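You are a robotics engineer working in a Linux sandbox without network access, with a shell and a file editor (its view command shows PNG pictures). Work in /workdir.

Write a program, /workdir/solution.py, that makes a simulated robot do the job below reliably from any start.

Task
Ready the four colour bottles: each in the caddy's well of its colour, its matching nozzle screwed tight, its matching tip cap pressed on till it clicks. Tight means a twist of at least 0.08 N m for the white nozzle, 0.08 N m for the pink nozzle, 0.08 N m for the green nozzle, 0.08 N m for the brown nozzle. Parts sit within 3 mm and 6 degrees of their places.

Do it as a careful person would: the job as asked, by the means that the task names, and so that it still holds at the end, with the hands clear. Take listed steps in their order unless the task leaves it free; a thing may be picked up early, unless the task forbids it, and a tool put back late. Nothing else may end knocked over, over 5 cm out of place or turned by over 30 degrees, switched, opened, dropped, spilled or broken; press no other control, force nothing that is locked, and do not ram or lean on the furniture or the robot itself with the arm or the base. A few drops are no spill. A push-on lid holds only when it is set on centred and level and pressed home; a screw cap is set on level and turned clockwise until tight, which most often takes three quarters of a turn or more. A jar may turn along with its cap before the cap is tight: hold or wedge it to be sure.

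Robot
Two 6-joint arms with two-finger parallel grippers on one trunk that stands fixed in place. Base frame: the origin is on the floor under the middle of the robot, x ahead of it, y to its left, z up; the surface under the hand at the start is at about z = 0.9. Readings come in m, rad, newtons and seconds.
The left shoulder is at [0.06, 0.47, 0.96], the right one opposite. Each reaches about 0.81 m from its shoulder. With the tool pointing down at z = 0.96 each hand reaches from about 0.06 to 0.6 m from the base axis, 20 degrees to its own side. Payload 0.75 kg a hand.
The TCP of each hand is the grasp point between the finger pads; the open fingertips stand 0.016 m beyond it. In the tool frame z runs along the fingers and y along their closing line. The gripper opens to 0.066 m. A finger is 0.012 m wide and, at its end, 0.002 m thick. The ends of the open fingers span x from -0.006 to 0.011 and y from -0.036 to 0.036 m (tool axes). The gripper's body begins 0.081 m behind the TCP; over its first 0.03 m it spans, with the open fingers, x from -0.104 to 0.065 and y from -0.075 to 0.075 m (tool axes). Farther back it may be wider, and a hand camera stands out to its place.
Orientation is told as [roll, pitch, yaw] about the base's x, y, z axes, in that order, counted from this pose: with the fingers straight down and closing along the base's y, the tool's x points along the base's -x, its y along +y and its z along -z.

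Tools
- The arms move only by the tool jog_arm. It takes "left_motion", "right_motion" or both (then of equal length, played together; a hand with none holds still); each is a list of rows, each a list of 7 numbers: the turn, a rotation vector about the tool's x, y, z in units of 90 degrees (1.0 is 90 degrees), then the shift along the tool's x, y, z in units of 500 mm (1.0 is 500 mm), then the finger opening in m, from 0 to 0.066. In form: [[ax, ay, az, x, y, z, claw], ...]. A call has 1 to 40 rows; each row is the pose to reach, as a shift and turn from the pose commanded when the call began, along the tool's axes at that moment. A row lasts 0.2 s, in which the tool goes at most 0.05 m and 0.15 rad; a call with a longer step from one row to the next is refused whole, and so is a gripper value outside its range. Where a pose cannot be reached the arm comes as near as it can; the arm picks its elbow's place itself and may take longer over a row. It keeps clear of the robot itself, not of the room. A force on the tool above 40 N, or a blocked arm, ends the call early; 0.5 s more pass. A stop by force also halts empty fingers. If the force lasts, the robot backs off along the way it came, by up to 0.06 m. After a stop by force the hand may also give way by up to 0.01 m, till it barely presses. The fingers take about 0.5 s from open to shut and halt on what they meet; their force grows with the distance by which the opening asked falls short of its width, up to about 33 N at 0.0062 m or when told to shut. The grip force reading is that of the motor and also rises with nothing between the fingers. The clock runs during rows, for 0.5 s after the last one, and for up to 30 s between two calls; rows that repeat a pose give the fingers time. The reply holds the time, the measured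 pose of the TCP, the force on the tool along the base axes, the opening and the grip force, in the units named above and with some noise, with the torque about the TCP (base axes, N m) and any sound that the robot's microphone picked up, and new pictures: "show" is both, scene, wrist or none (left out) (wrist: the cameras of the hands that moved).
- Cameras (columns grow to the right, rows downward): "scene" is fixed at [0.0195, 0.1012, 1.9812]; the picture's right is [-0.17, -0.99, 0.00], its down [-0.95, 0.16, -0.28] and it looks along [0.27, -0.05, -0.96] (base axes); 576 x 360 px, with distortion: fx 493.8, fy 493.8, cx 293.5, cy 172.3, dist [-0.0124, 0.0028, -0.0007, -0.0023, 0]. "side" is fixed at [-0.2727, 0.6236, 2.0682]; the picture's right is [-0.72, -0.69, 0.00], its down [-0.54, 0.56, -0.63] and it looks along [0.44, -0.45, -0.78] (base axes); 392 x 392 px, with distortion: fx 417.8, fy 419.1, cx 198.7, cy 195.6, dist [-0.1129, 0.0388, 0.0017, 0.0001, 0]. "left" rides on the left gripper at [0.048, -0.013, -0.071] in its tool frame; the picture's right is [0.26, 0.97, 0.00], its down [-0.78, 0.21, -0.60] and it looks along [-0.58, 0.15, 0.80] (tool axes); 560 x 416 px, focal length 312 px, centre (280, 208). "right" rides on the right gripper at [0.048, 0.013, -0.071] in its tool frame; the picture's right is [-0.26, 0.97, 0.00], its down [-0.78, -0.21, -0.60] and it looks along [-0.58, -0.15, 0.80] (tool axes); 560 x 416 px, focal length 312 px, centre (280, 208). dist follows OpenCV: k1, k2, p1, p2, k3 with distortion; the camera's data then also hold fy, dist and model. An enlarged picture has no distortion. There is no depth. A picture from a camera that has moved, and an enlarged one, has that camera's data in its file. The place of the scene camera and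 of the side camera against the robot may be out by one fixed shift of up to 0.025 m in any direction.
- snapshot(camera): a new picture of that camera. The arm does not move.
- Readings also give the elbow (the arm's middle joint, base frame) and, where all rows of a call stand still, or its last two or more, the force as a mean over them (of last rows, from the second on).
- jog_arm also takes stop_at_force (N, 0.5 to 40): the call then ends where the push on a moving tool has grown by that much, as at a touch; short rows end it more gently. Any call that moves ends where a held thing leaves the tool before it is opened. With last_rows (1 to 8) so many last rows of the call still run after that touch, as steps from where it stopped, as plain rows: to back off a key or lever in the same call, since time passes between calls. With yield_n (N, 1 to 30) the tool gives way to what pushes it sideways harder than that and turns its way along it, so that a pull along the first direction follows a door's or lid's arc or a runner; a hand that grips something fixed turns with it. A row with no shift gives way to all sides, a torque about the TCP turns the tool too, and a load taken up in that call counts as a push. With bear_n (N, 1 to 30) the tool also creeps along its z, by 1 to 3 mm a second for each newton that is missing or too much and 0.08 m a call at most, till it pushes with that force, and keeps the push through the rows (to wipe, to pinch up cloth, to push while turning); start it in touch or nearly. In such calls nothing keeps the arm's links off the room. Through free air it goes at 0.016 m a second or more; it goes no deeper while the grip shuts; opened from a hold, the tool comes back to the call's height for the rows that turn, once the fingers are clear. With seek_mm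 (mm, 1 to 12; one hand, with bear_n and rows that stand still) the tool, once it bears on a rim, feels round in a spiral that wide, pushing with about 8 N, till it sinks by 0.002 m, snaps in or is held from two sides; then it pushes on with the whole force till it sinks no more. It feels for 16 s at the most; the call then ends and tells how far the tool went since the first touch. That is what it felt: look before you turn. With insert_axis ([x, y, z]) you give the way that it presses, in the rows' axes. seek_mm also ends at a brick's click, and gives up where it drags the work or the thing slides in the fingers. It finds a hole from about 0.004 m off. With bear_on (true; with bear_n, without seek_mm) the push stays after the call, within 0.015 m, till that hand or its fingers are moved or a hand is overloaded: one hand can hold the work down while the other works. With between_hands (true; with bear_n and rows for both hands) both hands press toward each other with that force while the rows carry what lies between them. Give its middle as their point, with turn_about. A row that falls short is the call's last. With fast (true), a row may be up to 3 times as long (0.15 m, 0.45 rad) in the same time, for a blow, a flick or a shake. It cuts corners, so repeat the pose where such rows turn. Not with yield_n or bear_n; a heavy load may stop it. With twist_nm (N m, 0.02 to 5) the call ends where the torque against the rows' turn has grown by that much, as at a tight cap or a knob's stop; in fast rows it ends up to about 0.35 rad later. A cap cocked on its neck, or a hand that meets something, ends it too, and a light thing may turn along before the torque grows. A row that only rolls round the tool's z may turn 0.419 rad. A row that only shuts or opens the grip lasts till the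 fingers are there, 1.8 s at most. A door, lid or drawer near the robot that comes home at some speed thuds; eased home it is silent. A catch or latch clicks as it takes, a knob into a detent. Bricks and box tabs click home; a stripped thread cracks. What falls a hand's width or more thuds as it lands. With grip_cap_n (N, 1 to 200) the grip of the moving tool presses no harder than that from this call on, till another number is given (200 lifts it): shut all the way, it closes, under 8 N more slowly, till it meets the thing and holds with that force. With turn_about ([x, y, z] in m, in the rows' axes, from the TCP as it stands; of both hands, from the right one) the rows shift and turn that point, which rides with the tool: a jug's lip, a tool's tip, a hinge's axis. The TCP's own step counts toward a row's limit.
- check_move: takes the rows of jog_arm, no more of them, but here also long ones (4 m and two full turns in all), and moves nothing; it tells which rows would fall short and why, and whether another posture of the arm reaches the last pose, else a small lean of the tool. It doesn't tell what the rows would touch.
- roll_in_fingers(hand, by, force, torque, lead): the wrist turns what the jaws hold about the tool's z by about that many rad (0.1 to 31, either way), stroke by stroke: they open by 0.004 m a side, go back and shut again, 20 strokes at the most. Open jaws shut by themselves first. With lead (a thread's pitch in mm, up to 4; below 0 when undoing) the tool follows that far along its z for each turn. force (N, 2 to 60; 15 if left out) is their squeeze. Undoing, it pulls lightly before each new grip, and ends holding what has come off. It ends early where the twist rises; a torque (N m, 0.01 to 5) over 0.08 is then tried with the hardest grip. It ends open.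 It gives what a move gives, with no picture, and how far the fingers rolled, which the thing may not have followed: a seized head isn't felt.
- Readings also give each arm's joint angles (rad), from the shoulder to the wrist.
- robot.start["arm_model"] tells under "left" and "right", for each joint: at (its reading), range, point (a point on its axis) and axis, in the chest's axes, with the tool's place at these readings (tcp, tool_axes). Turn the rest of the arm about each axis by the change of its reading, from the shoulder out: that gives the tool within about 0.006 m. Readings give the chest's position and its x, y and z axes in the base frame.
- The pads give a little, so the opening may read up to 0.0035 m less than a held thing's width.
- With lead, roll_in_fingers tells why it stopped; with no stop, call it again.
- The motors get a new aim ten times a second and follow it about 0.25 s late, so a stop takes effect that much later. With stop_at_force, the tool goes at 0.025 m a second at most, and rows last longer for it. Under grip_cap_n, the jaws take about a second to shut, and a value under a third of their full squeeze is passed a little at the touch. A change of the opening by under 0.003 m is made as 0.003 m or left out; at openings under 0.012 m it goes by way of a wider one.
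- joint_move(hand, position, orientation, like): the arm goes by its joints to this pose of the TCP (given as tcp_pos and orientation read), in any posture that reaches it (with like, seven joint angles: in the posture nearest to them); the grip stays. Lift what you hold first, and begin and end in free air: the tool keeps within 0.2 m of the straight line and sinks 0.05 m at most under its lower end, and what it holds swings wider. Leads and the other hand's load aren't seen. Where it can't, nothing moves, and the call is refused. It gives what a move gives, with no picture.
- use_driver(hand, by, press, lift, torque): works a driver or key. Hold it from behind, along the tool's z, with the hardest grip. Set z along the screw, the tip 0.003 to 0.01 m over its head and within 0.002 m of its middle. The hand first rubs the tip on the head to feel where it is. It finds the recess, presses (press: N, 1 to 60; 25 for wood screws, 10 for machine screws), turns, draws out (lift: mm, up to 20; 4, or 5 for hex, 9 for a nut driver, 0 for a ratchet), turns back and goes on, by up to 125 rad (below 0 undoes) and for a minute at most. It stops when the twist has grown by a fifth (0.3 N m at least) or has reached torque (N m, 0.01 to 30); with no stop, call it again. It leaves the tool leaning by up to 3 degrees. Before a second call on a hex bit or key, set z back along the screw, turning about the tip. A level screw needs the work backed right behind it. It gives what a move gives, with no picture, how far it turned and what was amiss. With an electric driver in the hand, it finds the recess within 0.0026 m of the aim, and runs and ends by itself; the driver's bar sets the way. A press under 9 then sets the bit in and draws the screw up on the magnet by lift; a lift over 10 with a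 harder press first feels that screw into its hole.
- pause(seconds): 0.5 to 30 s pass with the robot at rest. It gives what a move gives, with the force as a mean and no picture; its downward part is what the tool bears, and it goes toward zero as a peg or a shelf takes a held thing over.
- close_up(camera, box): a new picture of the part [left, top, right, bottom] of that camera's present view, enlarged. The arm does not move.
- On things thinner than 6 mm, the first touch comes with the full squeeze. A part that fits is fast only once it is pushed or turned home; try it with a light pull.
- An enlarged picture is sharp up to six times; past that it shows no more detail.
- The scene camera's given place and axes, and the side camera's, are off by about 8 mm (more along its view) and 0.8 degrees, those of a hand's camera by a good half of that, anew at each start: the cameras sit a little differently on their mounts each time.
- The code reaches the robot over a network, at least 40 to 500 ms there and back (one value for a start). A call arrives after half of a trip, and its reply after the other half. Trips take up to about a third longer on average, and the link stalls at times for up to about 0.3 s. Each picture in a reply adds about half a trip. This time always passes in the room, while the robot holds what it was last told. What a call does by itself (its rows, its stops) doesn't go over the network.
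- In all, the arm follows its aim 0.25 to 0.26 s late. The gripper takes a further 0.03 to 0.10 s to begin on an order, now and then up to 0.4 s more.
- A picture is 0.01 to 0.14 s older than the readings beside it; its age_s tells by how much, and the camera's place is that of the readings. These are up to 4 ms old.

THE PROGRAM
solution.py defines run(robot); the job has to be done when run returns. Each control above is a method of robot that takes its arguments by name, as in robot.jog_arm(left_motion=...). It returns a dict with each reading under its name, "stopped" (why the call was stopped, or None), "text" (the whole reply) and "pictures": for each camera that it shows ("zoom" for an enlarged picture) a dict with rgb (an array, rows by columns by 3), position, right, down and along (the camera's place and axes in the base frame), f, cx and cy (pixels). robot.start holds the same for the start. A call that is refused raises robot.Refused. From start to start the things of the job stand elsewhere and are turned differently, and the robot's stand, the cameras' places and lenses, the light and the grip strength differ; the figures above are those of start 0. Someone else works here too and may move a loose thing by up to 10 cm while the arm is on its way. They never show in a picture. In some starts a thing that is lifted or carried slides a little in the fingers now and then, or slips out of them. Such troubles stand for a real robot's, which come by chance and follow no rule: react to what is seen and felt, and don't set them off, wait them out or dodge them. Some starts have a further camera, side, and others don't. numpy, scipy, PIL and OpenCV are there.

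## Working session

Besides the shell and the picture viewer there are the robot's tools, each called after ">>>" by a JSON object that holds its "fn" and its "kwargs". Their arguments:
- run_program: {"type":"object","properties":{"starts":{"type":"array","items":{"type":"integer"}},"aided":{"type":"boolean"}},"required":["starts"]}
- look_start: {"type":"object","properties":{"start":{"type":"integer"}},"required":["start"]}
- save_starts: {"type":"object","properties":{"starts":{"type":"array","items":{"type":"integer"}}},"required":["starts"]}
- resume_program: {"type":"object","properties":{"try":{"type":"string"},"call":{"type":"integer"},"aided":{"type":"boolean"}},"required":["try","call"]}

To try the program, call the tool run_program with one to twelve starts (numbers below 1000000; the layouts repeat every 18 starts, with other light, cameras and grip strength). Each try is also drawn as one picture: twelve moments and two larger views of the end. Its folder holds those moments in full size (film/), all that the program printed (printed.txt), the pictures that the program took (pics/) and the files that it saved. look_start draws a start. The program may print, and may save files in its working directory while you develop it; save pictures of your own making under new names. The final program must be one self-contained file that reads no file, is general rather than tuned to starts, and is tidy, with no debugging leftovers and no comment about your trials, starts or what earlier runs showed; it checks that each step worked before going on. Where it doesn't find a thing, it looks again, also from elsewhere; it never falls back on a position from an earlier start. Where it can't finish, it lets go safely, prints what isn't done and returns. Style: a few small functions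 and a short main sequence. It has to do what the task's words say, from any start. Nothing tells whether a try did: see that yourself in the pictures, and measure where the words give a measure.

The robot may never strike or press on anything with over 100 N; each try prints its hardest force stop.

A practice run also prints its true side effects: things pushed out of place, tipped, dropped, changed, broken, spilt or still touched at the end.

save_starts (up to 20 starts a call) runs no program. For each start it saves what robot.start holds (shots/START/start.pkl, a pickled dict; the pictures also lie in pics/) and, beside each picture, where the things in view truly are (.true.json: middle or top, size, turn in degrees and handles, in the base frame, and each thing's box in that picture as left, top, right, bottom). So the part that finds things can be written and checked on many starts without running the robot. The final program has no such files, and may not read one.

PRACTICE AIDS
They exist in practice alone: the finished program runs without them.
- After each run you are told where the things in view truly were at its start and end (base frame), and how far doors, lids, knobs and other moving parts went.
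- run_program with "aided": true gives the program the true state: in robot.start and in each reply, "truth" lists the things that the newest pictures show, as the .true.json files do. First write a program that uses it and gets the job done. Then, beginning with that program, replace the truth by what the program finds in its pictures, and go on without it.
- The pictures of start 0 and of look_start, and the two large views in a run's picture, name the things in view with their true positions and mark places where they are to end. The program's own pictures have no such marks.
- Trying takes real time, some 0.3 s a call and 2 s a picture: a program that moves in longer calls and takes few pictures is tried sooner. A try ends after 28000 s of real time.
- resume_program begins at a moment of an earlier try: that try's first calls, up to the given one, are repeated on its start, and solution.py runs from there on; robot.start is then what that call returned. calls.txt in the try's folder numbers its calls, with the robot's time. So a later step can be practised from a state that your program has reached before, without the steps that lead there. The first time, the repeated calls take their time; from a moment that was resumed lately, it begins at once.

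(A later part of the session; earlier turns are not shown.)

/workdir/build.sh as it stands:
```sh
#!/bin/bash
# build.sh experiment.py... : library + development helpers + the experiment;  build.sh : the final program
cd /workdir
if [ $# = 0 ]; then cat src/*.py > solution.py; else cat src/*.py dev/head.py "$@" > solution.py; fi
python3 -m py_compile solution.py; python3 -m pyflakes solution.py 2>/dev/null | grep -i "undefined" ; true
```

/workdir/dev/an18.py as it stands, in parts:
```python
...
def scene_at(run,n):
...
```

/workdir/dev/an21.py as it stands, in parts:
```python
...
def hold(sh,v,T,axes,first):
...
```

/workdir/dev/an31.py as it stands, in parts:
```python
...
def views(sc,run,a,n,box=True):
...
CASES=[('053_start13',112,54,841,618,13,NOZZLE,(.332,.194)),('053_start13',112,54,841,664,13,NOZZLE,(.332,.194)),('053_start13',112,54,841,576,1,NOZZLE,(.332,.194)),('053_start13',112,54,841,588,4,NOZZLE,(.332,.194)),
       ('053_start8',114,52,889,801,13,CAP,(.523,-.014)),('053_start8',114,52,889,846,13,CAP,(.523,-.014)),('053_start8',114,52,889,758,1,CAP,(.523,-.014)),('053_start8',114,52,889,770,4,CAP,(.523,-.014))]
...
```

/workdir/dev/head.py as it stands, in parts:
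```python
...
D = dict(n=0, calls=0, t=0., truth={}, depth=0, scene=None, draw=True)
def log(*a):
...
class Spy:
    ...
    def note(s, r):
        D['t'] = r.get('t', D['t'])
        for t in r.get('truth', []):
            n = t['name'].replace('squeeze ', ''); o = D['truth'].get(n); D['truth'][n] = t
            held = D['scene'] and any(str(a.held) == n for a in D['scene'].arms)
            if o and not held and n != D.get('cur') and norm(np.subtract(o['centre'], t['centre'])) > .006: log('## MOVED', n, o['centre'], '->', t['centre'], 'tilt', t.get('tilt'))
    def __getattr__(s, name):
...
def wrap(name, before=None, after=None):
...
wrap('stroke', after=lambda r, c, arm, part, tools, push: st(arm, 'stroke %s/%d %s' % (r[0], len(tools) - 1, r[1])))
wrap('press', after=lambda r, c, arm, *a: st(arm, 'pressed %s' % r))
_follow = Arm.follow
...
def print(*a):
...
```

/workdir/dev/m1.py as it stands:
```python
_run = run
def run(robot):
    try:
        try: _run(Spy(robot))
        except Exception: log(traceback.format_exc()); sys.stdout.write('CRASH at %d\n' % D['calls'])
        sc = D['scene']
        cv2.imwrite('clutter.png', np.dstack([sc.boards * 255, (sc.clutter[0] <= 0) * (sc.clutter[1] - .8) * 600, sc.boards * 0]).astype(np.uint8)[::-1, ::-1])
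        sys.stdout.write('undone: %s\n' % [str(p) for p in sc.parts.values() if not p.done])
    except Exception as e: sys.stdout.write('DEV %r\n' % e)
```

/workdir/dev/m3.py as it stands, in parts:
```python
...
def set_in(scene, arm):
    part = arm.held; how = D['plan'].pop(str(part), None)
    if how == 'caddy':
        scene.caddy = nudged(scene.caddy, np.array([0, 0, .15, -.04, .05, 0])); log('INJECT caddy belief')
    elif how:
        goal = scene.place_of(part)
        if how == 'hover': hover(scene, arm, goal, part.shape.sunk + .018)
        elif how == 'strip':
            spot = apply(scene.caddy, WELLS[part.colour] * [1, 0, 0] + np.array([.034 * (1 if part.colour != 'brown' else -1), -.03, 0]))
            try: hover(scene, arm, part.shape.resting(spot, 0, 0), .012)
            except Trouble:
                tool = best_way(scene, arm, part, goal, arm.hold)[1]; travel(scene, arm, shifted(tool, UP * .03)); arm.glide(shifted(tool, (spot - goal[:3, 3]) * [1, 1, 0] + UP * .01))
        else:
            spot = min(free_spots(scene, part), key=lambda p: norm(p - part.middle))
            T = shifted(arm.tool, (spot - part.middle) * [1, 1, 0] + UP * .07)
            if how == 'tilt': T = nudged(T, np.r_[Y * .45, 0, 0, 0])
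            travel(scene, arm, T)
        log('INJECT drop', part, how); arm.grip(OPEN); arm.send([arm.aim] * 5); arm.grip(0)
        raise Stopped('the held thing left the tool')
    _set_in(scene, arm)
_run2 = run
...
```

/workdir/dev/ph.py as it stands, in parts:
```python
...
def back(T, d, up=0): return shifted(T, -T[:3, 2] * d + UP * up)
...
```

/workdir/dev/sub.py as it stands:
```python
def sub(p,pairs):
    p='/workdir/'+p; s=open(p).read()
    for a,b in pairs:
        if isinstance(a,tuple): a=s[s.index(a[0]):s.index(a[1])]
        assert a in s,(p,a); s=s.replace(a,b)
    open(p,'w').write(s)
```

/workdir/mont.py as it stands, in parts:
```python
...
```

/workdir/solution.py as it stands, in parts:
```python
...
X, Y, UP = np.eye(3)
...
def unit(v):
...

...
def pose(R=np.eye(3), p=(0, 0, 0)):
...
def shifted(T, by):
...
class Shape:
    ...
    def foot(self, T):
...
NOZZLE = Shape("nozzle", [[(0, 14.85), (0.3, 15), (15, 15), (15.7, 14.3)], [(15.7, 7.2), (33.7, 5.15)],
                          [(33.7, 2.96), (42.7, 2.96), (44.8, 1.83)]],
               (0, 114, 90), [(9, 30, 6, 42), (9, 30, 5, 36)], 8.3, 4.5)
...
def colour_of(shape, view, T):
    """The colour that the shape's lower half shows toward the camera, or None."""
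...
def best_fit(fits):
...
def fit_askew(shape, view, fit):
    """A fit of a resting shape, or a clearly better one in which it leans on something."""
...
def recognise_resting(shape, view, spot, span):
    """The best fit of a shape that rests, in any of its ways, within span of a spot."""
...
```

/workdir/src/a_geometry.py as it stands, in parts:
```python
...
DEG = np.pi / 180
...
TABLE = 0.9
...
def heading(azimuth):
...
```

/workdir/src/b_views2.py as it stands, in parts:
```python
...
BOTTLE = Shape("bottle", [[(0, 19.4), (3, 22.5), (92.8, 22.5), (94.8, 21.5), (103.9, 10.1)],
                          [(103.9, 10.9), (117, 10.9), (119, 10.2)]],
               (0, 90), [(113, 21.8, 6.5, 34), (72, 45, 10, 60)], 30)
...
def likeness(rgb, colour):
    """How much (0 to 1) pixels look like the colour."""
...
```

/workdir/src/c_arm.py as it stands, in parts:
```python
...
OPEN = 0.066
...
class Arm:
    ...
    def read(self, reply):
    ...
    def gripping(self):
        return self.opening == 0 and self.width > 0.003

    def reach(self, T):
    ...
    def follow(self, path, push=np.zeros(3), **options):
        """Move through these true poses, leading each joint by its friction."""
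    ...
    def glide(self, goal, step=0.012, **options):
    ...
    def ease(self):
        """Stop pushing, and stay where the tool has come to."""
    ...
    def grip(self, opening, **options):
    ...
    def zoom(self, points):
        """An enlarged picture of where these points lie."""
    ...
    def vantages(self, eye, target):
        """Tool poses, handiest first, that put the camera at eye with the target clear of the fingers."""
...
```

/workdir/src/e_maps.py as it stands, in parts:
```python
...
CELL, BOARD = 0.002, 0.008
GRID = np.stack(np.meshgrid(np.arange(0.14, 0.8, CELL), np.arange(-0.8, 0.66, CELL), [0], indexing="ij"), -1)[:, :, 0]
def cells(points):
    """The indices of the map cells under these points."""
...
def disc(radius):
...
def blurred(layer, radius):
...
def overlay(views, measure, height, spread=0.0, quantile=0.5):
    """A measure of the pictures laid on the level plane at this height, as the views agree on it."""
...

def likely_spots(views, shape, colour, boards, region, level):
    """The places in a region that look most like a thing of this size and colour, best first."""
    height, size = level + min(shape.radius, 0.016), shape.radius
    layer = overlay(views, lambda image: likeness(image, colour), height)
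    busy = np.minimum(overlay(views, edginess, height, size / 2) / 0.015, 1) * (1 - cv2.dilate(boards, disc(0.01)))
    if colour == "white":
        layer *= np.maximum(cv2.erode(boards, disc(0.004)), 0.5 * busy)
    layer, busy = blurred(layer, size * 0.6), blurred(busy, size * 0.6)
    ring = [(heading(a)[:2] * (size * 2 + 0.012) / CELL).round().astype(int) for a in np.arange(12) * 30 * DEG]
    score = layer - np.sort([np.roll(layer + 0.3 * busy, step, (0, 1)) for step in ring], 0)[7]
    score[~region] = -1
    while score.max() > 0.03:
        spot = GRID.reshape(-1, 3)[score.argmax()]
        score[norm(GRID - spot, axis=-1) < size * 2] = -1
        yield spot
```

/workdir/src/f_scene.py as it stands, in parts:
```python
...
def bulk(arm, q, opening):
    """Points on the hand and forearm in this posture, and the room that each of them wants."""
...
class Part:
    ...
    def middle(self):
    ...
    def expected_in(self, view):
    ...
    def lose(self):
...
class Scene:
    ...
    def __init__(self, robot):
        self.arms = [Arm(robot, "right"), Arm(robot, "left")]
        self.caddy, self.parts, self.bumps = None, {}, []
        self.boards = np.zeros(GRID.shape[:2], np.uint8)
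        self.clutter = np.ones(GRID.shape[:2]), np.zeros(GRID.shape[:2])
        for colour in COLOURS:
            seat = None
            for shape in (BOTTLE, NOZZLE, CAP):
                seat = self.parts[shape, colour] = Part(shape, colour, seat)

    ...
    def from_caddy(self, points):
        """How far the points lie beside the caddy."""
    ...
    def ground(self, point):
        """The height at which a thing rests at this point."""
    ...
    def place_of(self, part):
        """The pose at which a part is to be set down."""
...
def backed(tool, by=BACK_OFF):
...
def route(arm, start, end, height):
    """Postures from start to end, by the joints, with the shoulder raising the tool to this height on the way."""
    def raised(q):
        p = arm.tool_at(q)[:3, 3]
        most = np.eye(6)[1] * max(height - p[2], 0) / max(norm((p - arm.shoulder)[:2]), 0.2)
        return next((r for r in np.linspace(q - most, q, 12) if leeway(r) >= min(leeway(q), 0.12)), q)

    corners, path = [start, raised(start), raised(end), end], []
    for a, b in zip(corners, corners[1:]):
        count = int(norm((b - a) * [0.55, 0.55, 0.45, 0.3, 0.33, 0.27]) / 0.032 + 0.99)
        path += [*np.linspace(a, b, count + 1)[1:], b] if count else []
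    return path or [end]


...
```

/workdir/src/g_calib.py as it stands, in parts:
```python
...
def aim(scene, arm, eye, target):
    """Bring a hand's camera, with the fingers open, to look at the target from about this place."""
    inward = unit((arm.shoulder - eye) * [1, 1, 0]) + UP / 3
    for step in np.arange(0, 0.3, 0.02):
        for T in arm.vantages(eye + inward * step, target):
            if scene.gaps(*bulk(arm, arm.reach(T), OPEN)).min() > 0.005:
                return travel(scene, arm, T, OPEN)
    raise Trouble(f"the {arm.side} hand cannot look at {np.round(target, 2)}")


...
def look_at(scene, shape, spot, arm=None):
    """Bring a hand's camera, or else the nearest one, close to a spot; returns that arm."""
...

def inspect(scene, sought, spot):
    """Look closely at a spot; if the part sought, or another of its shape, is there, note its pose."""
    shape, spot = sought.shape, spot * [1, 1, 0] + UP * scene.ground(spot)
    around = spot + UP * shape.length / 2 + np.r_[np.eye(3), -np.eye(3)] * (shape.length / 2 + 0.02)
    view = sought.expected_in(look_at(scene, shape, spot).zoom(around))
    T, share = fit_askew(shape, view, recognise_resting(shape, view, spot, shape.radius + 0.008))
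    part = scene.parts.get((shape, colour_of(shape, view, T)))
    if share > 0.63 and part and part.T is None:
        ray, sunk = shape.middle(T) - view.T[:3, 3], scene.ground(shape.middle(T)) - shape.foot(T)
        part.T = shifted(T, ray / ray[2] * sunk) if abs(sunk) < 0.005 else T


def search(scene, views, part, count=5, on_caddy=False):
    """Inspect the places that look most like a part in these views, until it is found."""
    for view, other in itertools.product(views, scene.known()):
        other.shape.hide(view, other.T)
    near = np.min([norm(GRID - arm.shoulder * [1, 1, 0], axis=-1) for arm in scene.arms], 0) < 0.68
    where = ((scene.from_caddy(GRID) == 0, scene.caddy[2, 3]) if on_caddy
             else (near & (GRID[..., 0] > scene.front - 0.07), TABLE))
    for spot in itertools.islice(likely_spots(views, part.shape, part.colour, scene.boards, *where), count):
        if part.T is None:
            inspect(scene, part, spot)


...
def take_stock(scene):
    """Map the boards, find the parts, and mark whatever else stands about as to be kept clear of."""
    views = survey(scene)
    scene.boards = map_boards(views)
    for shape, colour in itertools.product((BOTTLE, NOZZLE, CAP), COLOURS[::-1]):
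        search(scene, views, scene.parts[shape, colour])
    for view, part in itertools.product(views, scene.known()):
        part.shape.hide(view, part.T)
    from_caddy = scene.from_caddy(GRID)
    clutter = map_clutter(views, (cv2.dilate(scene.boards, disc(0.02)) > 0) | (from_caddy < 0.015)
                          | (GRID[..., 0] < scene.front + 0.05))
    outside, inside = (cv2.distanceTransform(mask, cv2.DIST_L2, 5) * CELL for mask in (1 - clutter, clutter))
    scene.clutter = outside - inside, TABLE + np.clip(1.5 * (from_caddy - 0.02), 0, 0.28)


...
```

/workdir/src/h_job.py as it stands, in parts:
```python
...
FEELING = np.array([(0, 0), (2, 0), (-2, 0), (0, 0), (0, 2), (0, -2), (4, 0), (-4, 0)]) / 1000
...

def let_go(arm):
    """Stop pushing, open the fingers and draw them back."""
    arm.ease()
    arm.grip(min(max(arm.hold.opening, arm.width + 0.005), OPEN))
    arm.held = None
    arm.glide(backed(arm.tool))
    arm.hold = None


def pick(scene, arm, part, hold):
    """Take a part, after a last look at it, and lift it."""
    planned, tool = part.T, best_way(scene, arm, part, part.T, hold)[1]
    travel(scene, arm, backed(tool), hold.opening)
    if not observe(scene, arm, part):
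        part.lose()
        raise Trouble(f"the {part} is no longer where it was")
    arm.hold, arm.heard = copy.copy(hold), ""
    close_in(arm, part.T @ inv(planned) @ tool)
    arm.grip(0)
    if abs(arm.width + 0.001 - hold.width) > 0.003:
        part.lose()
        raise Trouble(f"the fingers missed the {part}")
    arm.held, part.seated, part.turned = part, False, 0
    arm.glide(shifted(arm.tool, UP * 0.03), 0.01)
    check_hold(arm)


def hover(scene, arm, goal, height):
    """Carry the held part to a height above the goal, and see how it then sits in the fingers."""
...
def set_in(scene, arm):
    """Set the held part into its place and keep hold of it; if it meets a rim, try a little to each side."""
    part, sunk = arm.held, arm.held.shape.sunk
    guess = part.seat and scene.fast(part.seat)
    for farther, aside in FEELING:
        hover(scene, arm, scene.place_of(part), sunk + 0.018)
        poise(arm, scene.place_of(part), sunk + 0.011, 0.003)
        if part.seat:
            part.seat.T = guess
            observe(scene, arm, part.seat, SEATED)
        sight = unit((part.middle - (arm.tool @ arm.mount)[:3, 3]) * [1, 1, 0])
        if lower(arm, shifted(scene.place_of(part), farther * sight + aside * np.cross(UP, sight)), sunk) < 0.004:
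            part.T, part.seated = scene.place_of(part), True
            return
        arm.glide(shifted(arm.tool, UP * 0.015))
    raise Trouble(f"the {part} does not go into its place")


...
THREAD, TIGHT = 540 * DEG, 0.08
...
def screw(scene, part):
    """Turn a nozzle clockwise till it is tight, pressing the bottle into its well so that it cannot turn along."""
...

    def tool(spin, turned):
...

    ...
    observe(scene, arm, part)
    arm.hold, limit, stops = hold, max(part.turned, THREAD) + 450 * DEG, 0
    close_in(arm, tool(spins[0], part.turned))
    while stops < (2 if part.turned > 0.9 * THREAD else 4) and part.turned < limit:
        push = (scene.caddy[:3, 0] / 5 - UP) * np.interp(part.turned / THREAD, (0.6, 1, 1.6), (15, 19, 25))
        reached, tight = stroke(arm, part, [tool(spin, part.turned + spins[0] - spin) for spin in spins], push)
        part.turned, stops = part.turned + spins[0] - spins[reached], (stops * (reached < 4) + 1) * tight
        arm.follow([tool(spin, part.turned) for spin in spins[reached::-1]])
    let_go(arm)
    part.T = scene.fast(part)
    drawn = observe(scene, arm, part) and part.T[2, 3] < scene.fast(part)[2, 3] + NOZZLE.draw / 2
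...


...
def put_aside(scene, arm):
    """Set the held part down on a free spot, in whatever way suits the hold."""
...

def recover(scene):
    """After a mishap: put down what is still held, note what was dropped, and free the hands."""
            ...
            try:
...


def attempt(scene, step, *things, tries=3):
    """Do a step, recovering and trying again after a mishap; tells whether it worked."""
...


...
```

View /workdir/v/m.png

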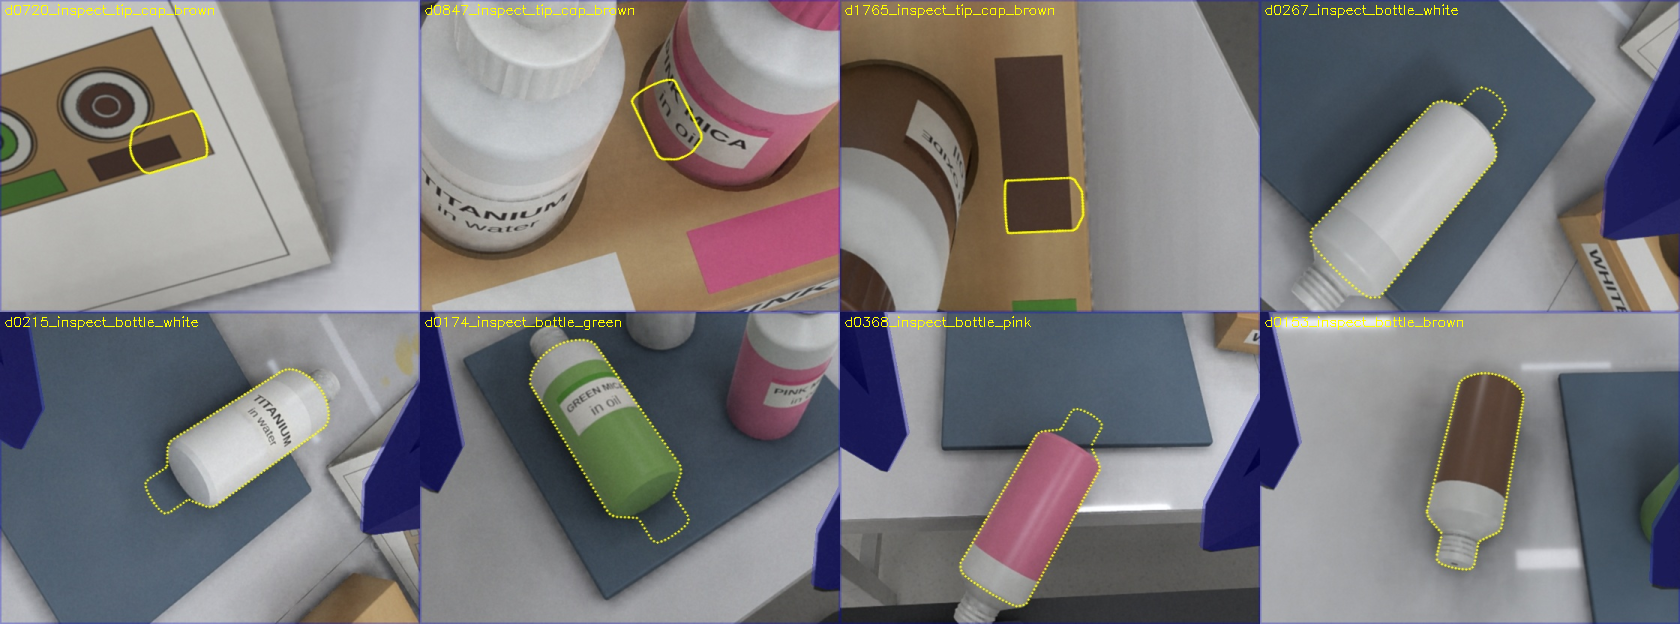

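```bash
cd /workdir && ls runs/053_start17 | grep -v "^[dfs][0-9]" ; sed -n '1,400p' runs/053_start17/log.txt | awk '$1>=646 && $1<=730' | cut -c1-170 | head -50; ls runs/053_start17/film
```

```text
calls.txt
clutter.png
film
film.png
log.txt
pics
printed.txt
settle.txt
solution.py
 646  1346  observe white nozzle share 0.96 moved [ 0.2 -1.2  0.8] 0.1deg est-truth [ 2.  -3.3  0.4] z1.0410 tilt 0/0
 646  1346  == saved ready_nozzle white nozzle True
 646  1346  plan brown tip cap right lean 15 roll 0 None
 650  1361  observe brown tip cap share 1.00 moved [ 0.6  0.4 -1.3] 0.1deg est-truth [-0.5 -2.4 -0.8] z0.9170 tilt 0/0
 654  1369  closed in [-0.2  0.2  0.2] right p [ 314.1 -262.3  928.6] F [-1.2 -0.1  0.9] M [0.   0.03 0.  ] w 21.8
 657  1371  hold brown tip cap share 0.99 moved [-0.1 -0.2  0.8] 0.1deg est-truth [-0.5 -2.8 -0.6] z0.9450 tilt 1/1
 658  1374  !! jog_arm stopped in row 10 (right hand): the held thing left the tool; the commanded pose is now the measured one heard: thud | stopped in row 10 (right han
 661  1383  INJECT drop brown tip cap strip
 664  1388  PRINT the held thing left the tool
 670  1395  inspect tip cap green share 0.44 moved [-7.6 14.8 -3.5] 90.1deg est-truth [ 0.9 -2.5  0.5] z0.9060 tilt 90/90
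 673  1397  inspect tip cap brown share 0.44 moved [-11.8  -9.9  -3.5] 90.1deg 
 675  1399  inspect tip cap brown share 0.44 moved [-11.  -11.9  -3. ] 90.1deg 
 697  1462  inspect tip cap brown share 0.44 moved [-4.7  1.6 -3.3] 90.1deg 
 699  1464  inspect tip cap brown share 0.44 moved [-5.7 -8.1 -2.9] 90.0deg 
 701  1466  inspect tip cap brown share 0.46 moved [ 2.8 13.1 -3. ] 90.0deg 
 706  1479  inspect tip cap brown share 0.46 moved [ 10.3 -13.7  -2.6] 90.0deg 
 708  1481  inspect tip cap brown share 0.47 moved [-14.2 -13.9  -3. ] 90.0deg 
 711  1488  inspect tip cap white share 0.36 moved [10.4 14.5 -2.7] 90.0deg est-truth [-0.2 -2.6 -0.5] z0.9150 tilt 90/90
 713  1490  inspect tip cap white share 0.32 moved [-1.   6.1 -2.9] 90.0deg est-truth [-0.2 -2.6 -0.5] z0.9150 tilt 90/90
 718  1504  inspect tip cap white share 0.43 moved [14.6  1.5 -4.3] 90.0deg est-truth [-0.2 -2.6 -0.5] z0.9150 tilt 90/90
 720  1506  inspect tip cap brown share 0.54 moved [ 6.6 12.  -3.6] 90.0deg 
 725  1522  inspect tip cap None share 0.39 moved [-2.6 -6.7 -2.4] 89.9deg 
00_0s.png
01_81s.png
02_169s.png
03_443s.png
04_763s.png
05_1045s.png
06_1435s.png
07_1967s.png
08_2559s.png
09_3152s.png
10_3687s.png
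11_4121s.png
```

```bash
cd /workdir && cat runs/053_start17/printed.txt | cut -c1-400 | tail -20; python3 mont.py v/m.png 2 800 runs/053_start17/film/05* runs/053_start17/film/06* runs/053_start17/film/11*
```

```text
undone: ['brown tip cap']
```

View /workdir/runs/053_start17/film.png

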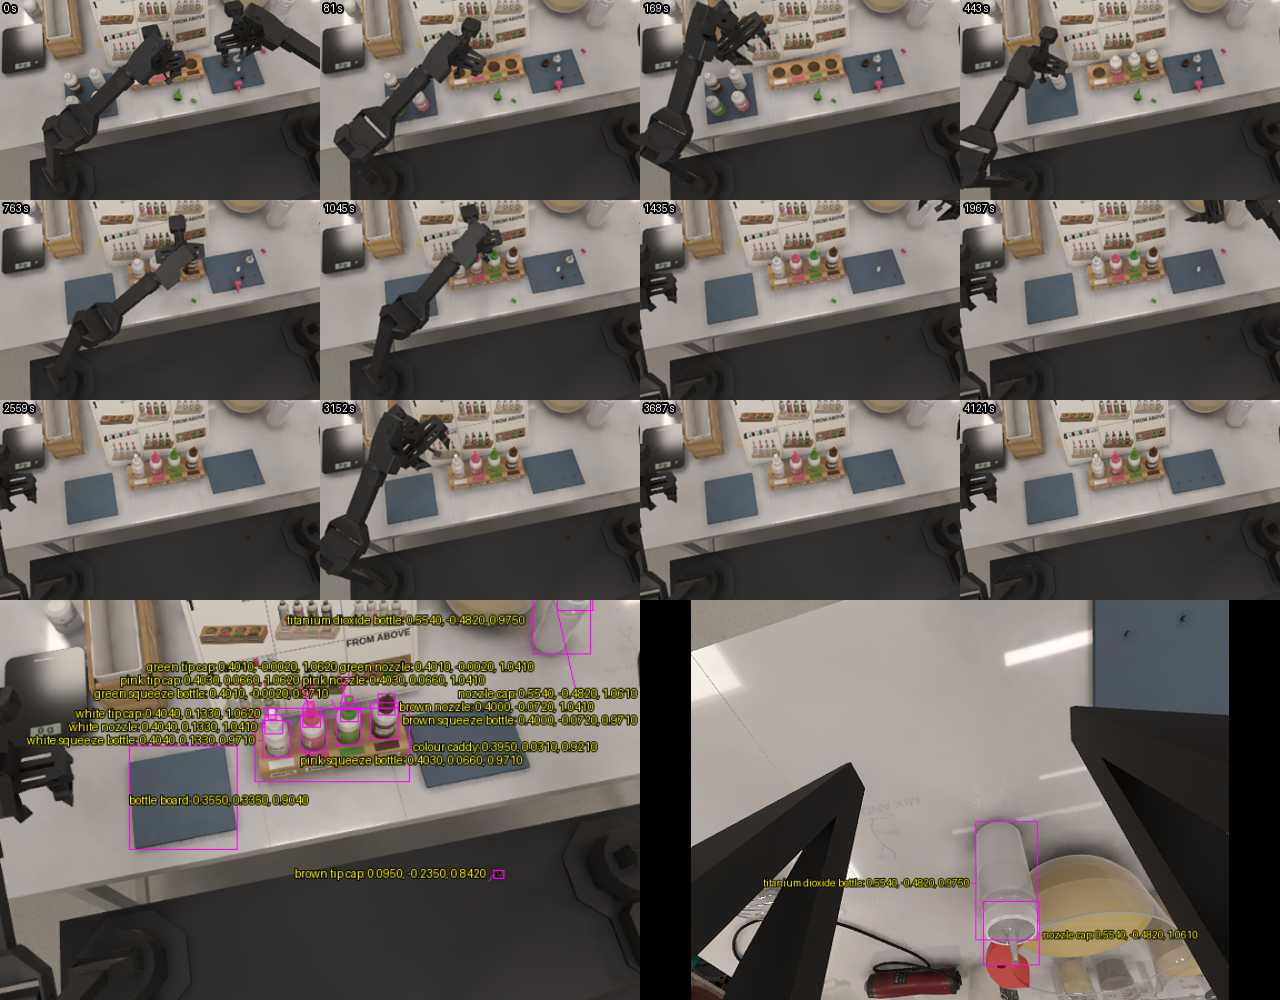

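```bash
cd /workdir && cp -r src old/src_053 && cat off.py && cat > dev/an32.py <<'EOF'
import sys; sys.path.insert(0,'/workdir/dev')
from an31 import *
def spots2(views, shape, colour, boards, region, level, old):
    height, size = level + min(shape.radius, 0.016), shape.radius
    layer = overlay(views, lambda image: likeness(image, colour), height)
    edges = overlay(views, edginess, height, size / 2)
    busy = np.minimum(edges / 0.015, 1) * (1 - cv2.dilate(boards, disc(0.01)))
    if colour == "white":
        layer *= np.maximum(cv2.erode(boards, disc(0.004)), np.clip((edges - cv2.dilate(old, disc(size / 2))) / 0.015, 0, 1))
    layer, busy = blurred(layer, size * 0.6), blurred(busy, size * 0.6)
    ring = [(heading(a)[:2] * (size * 2 + 0.012) / CELL).round().astype(int) for a in np.arange(12) * 30 * DEG]
    score = layer - np.sort([np.roll(layer + 0.3 * busy, step, (0, 1)) for step in ring], 0)[7]
    score[~region] = -1
    while score.max() > 0.03:
        spot = GRID.reshape(-1, 3)[score.argmax()]; s=score.max()
        score[norm(GRID - spot, axis=-1) < size * 2] = -1
        yield spot, s
for run,n0,a0,n1,a1,k,shape,true in CASES:
    s0=scene_at(run,n0); old=views(s0,run,a0,13); sc=scene_at(run,n1); new=views(sc,run,a1,k)
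    near = np.min([norm(GRID - arm.shoulder * [1, 1, 0], axis=-1) for arm in sc.arms], 0) < 0.68
    reg=near & (GRID[..., 0] > sc.front - 0.07)
    a=list(itertools.islice(likely_spots(new,shape,'white',sc.boards,reg,TABLE),12))
    print(run,a1,k,shape.name,'old',[round(norm(p[:2]-true)*1e3) for p in a])
    for h,sp in ((.01,.004),(.008,.006)):
        om=overlay(old,edginess,TABLE+h,sp,.7).astype(np.float32)
        b=list(itertools.islice(spots2(new,shape,'white',sc.boards,reg,TABLE,om),8))
        print('     new',h,sp,[(round(norm(p[:2]-true)*1e3),round(float(s),2)) for p,s in b])
EOF
./build.sh && python3 dev/an32.py
```

```text
import glob,pickle,sys,json
src=''.join(open(f).read() for f in sorted(glob.glob('/workdir/src/[a-y]_*.py')))
exec(compile(src,'lib','exec'))
np.set_printoptions(precision=4, suppress=True, linewidth=220)
from mont import mont
def log(*a): pass
def unpack(p):
    v=View(p,p["T"]); v.rgb=p["rgb"]; v.free=p['free'].astype(np.float32); return v
def load(run):
    A,m=pickle.load(open(f'/workdir/runs/{run}/state.pkl','rb'))
    m['V']=[unpack(p) for p in m['V']]; m['Z']={k:unpack(p) for k,p in m['Z'].items()}; m['arms']=A
    return m
def bgr(im): return np.clip(im,0,255).astype(np.uint8)[...,::-1].copy()
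def drawn(view, items, text=''):
    im = bgr(view.rgb)
    for shape, T in items:
        for q in np.clip(shape.outline(view, T)[1], -9, 2000): cv2.circle(im, (int(q[0] * 4) - 2, int(q[1] * 4) - 2), 6, (0, 255, 255), -1, cv2.LINE_AA, 2)
    cv2.putText(im,text,(4,400),0,1,(0,0,255),2)
    return im
SH={'bottle':BOTTLE,'nozzle':NOZZLE,'cap':CAP}
053_start13 618 13 nozzle old [490, 466, 975, 819, 292, 64, 437, 230, 909, 283, 338, 274]
     new 0.01 0.004 [(4, 0.71), (30, 0.31), (225, 0.2), (970, 0.2), (35, 0.16), (514, 0.12), (272, 0.12), (29, 0.08)]
     new 0.008 0.006 [(4, 0.71), (30, 0.28), (225, 0.2), (970, 0.18), (35, 0.14), (514, 0.12), (272, 0.09), (29, 0.07)]
053_start13 664 13 nozzle old [451, 509, 975, 861, 421, 773, 909, 735, 706, 117, 803, 834]
     new 0.01 0.004 [(9, 0.7), (167, 0.57), (532, 0.51), (826, 0.4), (914, 0.29), (226, 0.27), (26, 0.21), (335, 0.2)]
     new 0.008 0.006 [(9, 0.69), (167, 0.56), (532, 0.51), (828, 0.39), (226, 0.27), (339, 0.25), (915, 0.18), (425, 0.17)]
053_start13 576 1 nozzle old [233, 332, 261, 126, 378, 302, 417, 65, 38, 203, 154, 94]
     new 0.01 0.004 [(6, 0.7), (234, 0.49), (24, 0.49), (124, 0.42), (393, 0.35), (71, 0.31), (330, 0.3), (459, 0.27)]
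     new 0.008 0.006 [(6, 0.71), (234, 0.49), (24, 0.48), (126, 0.39), (393, 0.34), (330, 0.29), (71, 0.28), (459, 0.27)]
053_start13 588 4 nozzle old [377, 152, 325, 51, 542, 222, 470, 528, 128, 120, 524, 301]
     new 0.01 0.004 [(12, 0.71), (336, 0.51), (308, 0.34), (92, 0.27), (336, 0.26), (238, 0.26), (158, 0.24), (541, 0.22)]
     new 0.008 0.006 [(12, 0.72), (338, 0.52), (338, 0.27), (238, 0.25), (93, 0.25), (158, 0.24), (314, 0.23), (541, 0.22)]
053_start8 801 13 tip cap old [225, 219, 349, 769, 706, 745, 722, 666, 690, 608, 581, 231]
     new 0.01 0.004 [(408, 0.74), (5, 0.59), (395, 0.37), (14, 0.32), (422, 0.28), (421, 0.28), (423, 0.27), (249, 0.2)]
     new 0.008 0.006 [(408, 0.73), (5, 0.6), (395, 0.36), (14, 0.29), (421, 0.28), (422, 0.27), (420, 0.18), (251, 0.17)]
053_start8 846 13 tip cap old [326, 229, 223, 628, 335, 612, 624, 609, 727, 606, 602, 661]
     new 0.01 0.004 [(407, 0.75), (644, 0.68), (652, 0.65), (139, 0.64), (271, 0.63), (787, 0.63), (652, 0.57), (281, 0.56)]
     new 0.008 0.006 [(407, 0.75), (644, 0.7), (652, 0.65), (139, 0.64), (271, 0.62), (787, 0.62), (675, 0.59), (653, 0.58)]
053_start8 758 1 tip cap old [44, 158, 39, 342, 308, 170, 254, 176, 264, 59, 350, 218]
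     new 0.01 0.004 [(151, 0.77), (342, 0.76), (350, 0.71), (172, 0.52), (166, 0.46), (153, 0.45), (328, 0.43), (385, 0.43)]
     new 0.008 0.006 [(342, 0.77), (150, 0.73), (350, 0.71), (169, 0.48), (328, 0.43), (284, 0.43), (385, 0.43), (340, 0.42)]
053_start8 770 4 tip cap old [485, 467, 447, 567, 347, 329, 389, 275, 357, 320, 285, 404]
     new 0.01 0.004 [(407, 0.68), (8, 0.62), (346, 0.61), (392, 0.61), (403, 0.6), (176, 0.52), (414, 0.51), (388, 0.49)]
     new 0.008 0.006 [(407, 0.69), (7, 0.65), (392, 0.62), (346, 0.61), (403, 0.6), (414, 0.52), (388, 0.49), (399, 0.47)]
```

```bash
cd /workdir && python3 - <<'EOF'
s=open('dev/an32.py').read()
s=s.replace("layer *= np.maximum(cv2.erode(boards, disc(0.004)), np.clip((edges - cv2.dilate(old, disc(size / 2))) / 0.015, 0, 1))",
"layer *= np.max([cv2.erode(boards, disc(0.004)), W * busy, np.minimum((edges - cv2.dilate(old, disc(size / 2))) / 0.015, 1)], 0)")
s=s.replace("for h,sp in ((.01,.004),(.008,.006)):","for W,dp in ((.5,.03),(.5,.01),(0,.01)):")
s=s.replace("om=overlay(old,edginess,TABLE+h,sp,.7).astype(np.float32)","om=(overlay(old,edginess,TABLE+.008,.005,.7)+(sc.clutter[0]<-dp)).astype(np.float32)")
s=s.replace("print('     new',h,sp,","print('     new',W,dp,sc.clutter[0][cells([*true,0])],")
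open('dev/an32.py','w').write(s)
EOF
python3 dev/an32.py | grep -v " old "
```

```text
     new 0.5 0.03 0.17096436 [(4, 0.49), (512, 0.35), (466, 0.27), (975, 0.26), (31, 0.24), (819, 0.24), (298, 0.22), (64, 0.21)]
     new 0.5 0.01 0.17096436 [(4, 0.49), (490, 0.32), (466, 0.27), (975, 0.26), (31, 0.24), (819, 0.24), (298, 0.22), (64, 0.21)]
     new 0 0.01 0.17096436 [(4, 0.72), (30, 0.36), (226, 0.22), (970, 0.2), (35, 0.17), (272, 0.1), (29, 0.09), (626, 0.04)]
     new 0.5 0.03 0.17096436 [(12, 0.48), (509, 0.39), (166, 0.37), (526, 0.35), (451, 0.29), (912, 0.27), (229, 0.24), (975, 0.24)]
     new 0.5 0.01 0.17096436 [(12, 0.48), (166, 0.37), (526, 0.35), (451, 0.29), (509, 0.28), (912, 0.27), (424, 0.25), (229, 0.24)]
     new 0 0.01 0.17096436 [(9, 0.71), (167, 0.57), (532, 0.51), (831, 0.38), (423, 0.33), (228, 0.28), (26, 0.27), (913, 0.26)]
     new 0.5 0.03 0.17096436 [(11, 0.51), (126, 0.5), (334, 0.38), (233, 0.35), (397, 0.34), (20, 0.34), (261, 0.29), (463, 0.25)]
     new 0.5 0.01 0.17096436 [(11, 0.51), (126, 0.5), (337, 0.37), (233, 0.35), (20, 0.34), (397, 0.34), (261, 0.29), (72, 0.23)]
     new 0 0.01 0.17096436 [(8, 0.7), (22, 0.49), (124, 0.44), (334, 0.37), (393, 0.34), (71, 0.3), (33, 0.1), (410, 0.09)]
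     new 0.5 0.03 0.17096436 [(8, 0.52), (154, 0.36), (305, 0.32), (377, 0.3), (351, 0.28), (335, 0.27), (376, 0.24), (240, 0.22)]
     new 0.5 0.01 0.17096436 [(8, 0.52), (154, 0.36), (305, 0.32), (377, 0.3), (349, 0.28), (240, 0.22), (325, 0.2), (126, 0.2)]
     new 0 0.01 0.17096436 [(12, 0.72), (308, 0.35), (347, 0.34), (238, 0.27), (92, 0.26), (158, 0.24), (541, 0.22), (259, 0.2)]
     new 0.5 0.03 -0.012 [(407, 0.71), (420, 0.36), (225, 0.36), (219, 0.36), (349, 0.36), (769, 0.33), (706, 0.33), (429, 0.32)]
     new 0.5 0.01 -0.012 [(407, 0.71), (420, 0.36), (225, 0.36), (219, 0.36), (349, 0.36), (769, 0.33), (706, 0.33), (429, 0.32)]
     new 0 0.01 -0.012 [(408, 0.74), (395, 0.38), (421, 0.29), (422, 0.28), (424, 0.25), (249, 0.18), (641, 0.17), (382, 0.16)]
     new 0.5 0.03 -0.012 [(410, 0.72), (787, 0.57), (137, 0.53), (399, 0.43), (672, 0.43), (281, 0.43), (648, 0.42), (393, 0.4)]
     new 0.5 0.01 -0.012 [(410, 0.72), (787, 0.57), (137, 0.53), (399, 0.43), (672, 0.43), (648, 0.42), (393, 0.4), (418, 0.39)]
     new 0 0.01 -0.012 [(408, 0.75), (654, 0.69), (646, 0.69), (139, 0.64), (656, 0.64), (787, 0.63), (677, 0.59), (650, 0.5)]
     new 0.5 0.03 -0.012 [(342, 0.73), (151, 0.7), (350, 0.68), (389, 0.41), (161, 0.4), (44, 0.39), (329, 0.39), (340, 0.38)]
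     new 0.5 0.01 -0.012 [(342, 0.73), (151, 0.7), (350, 0.68), (389, 0.41), (161, 0.4), (44, 0.39), (329, 0.39), (340, 0.38)]
     new 0 0.01 -0.012 [(151, 0.77), (342, 0.76), (350, 0.71), (340, 0.43), (328, 0.43), (385, 0.43), (153, 0.38), (324, 0.38)]
     new 0.5 0.03 -0.012 [(409, 0.66), (346, 0.55), (415, 0.49), (251, 0.45), (396, 0.38), (401, 0.37), (394, 0.36), (179, 0.35)]
     new 0.5 0.01 -0.012 [(409, 0.66), (346, 0.55), (415, 0.49), (251, 0.45), (396, 0.38), (401, 0.37), (394, 0.36), (384, 0.35)]
     new 0 0.01 -0.012 [(407, 0.68), (392, 0.62), (346, 0.61), (403, 0.61), (414, 0.52), (388, 0.49), (399, 0.47), (250, 0.44)]
```

```bash
cd /workdir && cat > /tmp/e1.py <<'EOF'
import sys; sys.path.insert(0,'/workdir/dev')
from sub import sub
sub('src/e_maps.py', [(('def likely_spots', '    layer, busy = blurred'), '''def likely_spots(views, shape, colour, boards, old_edges, region, level):
    """The places in a region that look most like a thing of this size and colour, best first.

    A white thing on the grey table shows only by its edges, so these count, unless they are known to be old.
    """
    height, size = level + min(shape.radius, 0.016), shape.radius
    layer = overlay(views, lambda image: likeness(image, colour), height)
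    edges = overlay(views, edginess, height, size / 2)
    busy = np.minimum(edges / 0.015, 1) * (1 - cv2.dilate(boards, disc(0.01)))
    if colour == "white":
        fresh = 0.5 * busy if old_edges is None else (edges - cv2.dilate(old_edges, disc(size / 2))) / 0.015
        layer *= np.clip(fresh, cv2.erode(boards, disc(0.004)), 1)
''')])
sub('src/c_arm.py', [('''        return self.opening == 0 and self.width > 0.003
''', '''        return self.opening == 0 and self.width > 0.6 * self.hold.width and "left the tool" not in self.reply["text"]
''')])
sub('src/f_scene.py', [('self.caddy, self.parts, self.bumps = None, {}, []', 'self.caddy, self.edges, self.parts, self.bumps = None, None, {}, []'),
 ('''count = int(norm((b - a) * [0.55, 0.55, 0.45, 0.3, 0.33, 0.27]) / 0.032 + 0.99)''',
  '''count = int(norm((b - a) * [0.55, 0.55, 0.45, 0.3, 0.33, 0.27]) / (0.018 if arm.held else 0.032) + 0.99)''')])
sub('src/g_calib.py', [
 ('''    inward = unit((arm.shoulder - eye) * [1, 1, 0]) + UP / 3
    for step in np.arange(0, 0.3, 0.02):
        for T in arm.vantages(eye + inward * step, target):
''', '''    inward = unit((arm.shoulder - eye) * [1, 1, 0])
    for way, step in itertools.product((inward, -inward), np.arange(0, 0.3, 0.02)):
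        for T in arm.vantages(eye + (way + UP / 3) * step, target):
'''),
 (('def inspect', 'def search('), '''def inspect(scene, sought, spot):
    """Look closely at a spot; if the part sought, or another of its shape, is there, note its pose."""
    shape, fits = sought.shape, []
    for _ in range(2):
        spot = spot * [1, 1, 0] + UP * scene.ground(spot)
        around = spot + UP * shape.length / 2 + np.r_[np.eye(3), -np.eye(3)] * (shape.length / 2 + 0.02)
        view = sought.expected_in(look_at(scene, shape, spot).zoom(around))
        fits.append((*fit_askew(shape, view, recognise_resting(shape, view, spot, shape.radius + 0.008)), view))
        spot = shape.middle(fits[-1][0])
        if not 0.5 < fits[-1][1] < 0.85:
            break
    T, share, view = best_fit(fits)
    part = scene.parts.get((shape, colour_of(shape, view, T)))
    if share > 0.63 and part and part.T is None:
        ray, sunk = shape.middle(T) - view.T[:3, 3], scene.ground(shape.middle(T)) - shape.foot(T)
        part.T = shifted(T, ray / ray[2] * sunk) if abs(sunk) < 0.005 else T


'''),
 ('''    for spot in itertools.islice(likely_spots(views, part.shape, part.colour, scene.boards, *where), count):
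''', '''    old_edges = None if part.last_seen is None else scene.edges
    for spot in itertools.islice(likely_spots(views, part.shape, part.colour, scene.boards, old_edges, *where), count):
'''),
 ('''    from_caddy = scene.from_caddy(GRID)
''', '''    scene.edges, from_caddy = overlay(views, edginess, TABLE + BOARD, 0.005, 0.7), scene.from_caddy(GRID)
''')])
sub('src/h_job.py', [
 (('def let_go', 'def pick'), '''def let_go(scene, arm):
    """Stop pushing, open the fingers as wide as there is room for, and draw them back."""
    arm.ease()
    openings = np.minimum(max(arm.hold.opening, arm.width + 0.005) + np.arange(4) * 0.004, OPEN)
    gaps = np.array([scene.gaps(*bulk(arm, arm.posture, opening)) for opening in openings])
    arm.grip(openings[(gaps >= np.minimum(gaps[0] - 0.0005, 0.002)).all(1)].max())
    arm.held = None
    arm.glide(backed(arm.tool))
    arm.hold = None


'''),
 ('let_go(arm)', 'let_go(scene, arm)'),
 ('''    for farther, aside in FEELING:
        hover(''', '''    for tried, (farther, aside) in enumerate(FEELING):
        if tried:
            arm.glide(shifted(arm.tool, UP * 0.015))
        hover('''),
 ('''            return
        arm.glide(shifted(arm.tool, UP * 0.015))
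''', '''            return
'''),
 ('''    arm.hold, limit, stops = hold, max(part.turned, THREAD) + 450 * DEG, 0
''', '''    arm.hold, limit, stops, reached = hold, max(part.turned, THREAD) + 450 * DEG, 0, 0
'''),
 ('''        push = (scene.caddy''', '''        arm.follow([tool(spin, part.turned) for spin in spins[reached::-1]])
        push = (scene.caddy'''),
 ('''* tight
        arm.follow([tool(spin, part.turned) for spin in spins[reached::-1]])
''', '''* tight
'''),
 (('def recover', 'def attempt'), '''def unload(scene, arm):
    """Put aside what a hand still holds, or note it as dropped; a nozzle on the neck would lift its bottle along."""
    part = arm.held
    part.T, place = arm.tool @ arm.hold.H, scene.place_of(part)

    def over_place():
        return norm((part.middle - place[:3, 3])[:2]) < 0.012

    if arm.gripping and not (part.shape is NOZZLE and over_place() and part.T[2, 3] < place[2, 3] + NOZZLE.sunk):
        try:
            put_aside(scene, arm)
        except Trouble as trouble:
            print(trouble)
    if over_place():
        part.T, part.seated = place, True
    else:
        part.lose()


def recover(scene):
    """After a mishap, free the hands."""
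    for arm in scene.arms:
        if arm.held and not arm.held.seated:
            unload(scene, arm)
        if arm.hold:
            let_go(scene, arm)


''')])
EOF
python3 /tmp/e1.py && ./build.sh && python3 dev/lint.py solution.py; grep -n "let_go" src/h_job.py
```

```text
unused globals []
16:def let_go(scene, arm):
84:    let_go(scene, arm)
146:    let_go(scene, arm)
212:    let_go(scene, arm)
248:    let_go(scene, arm)
275:        let_go(scene, arm)
318:            let_go(scene, arm)
```

```bash
cd /workdir && cat > /tmp/e2.py <<'EOF'
import sys; sys.path.insert(0,'/workdir/dev')
from sub import sub
sub('dev/m3.py', [("arm.grip(0)\n        raise Stopped", "arm.grip(0)\n        arm.reply = dict(arm.reply, text='the held thing left the tool')\n        raise Stopped"),
  ("            except Trouble:\n", "            except Stopped: raise\n            except Trouble:\n")])
sub('dev/head.py', [("            if o and not held and", """            p = D['scene'] and next((p for p in D['scene'].parts.values() if str(p) == n), None)
            if p and p.shape is BOTTLE and p.done and (t['centre'][2] > .9745 or t.get('tilt', 0) > 3) and o and (o['centre'] != t['centre']): log('## RAISED', n, t['centre'], 'tilt', t.get('tilt'))
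            if o and not held and"""),
  ("wrap('press', after", "wrap('let_go', after=lambda r, c, sc, arm: log('let go at %.0f' % (arm.opening * 1e3)))\nwrap('press', after")])
EOF
python3 /tmp/e2.py && ./build.sh dev/m1.py dev/m3.py
```

```text
(no output)
```

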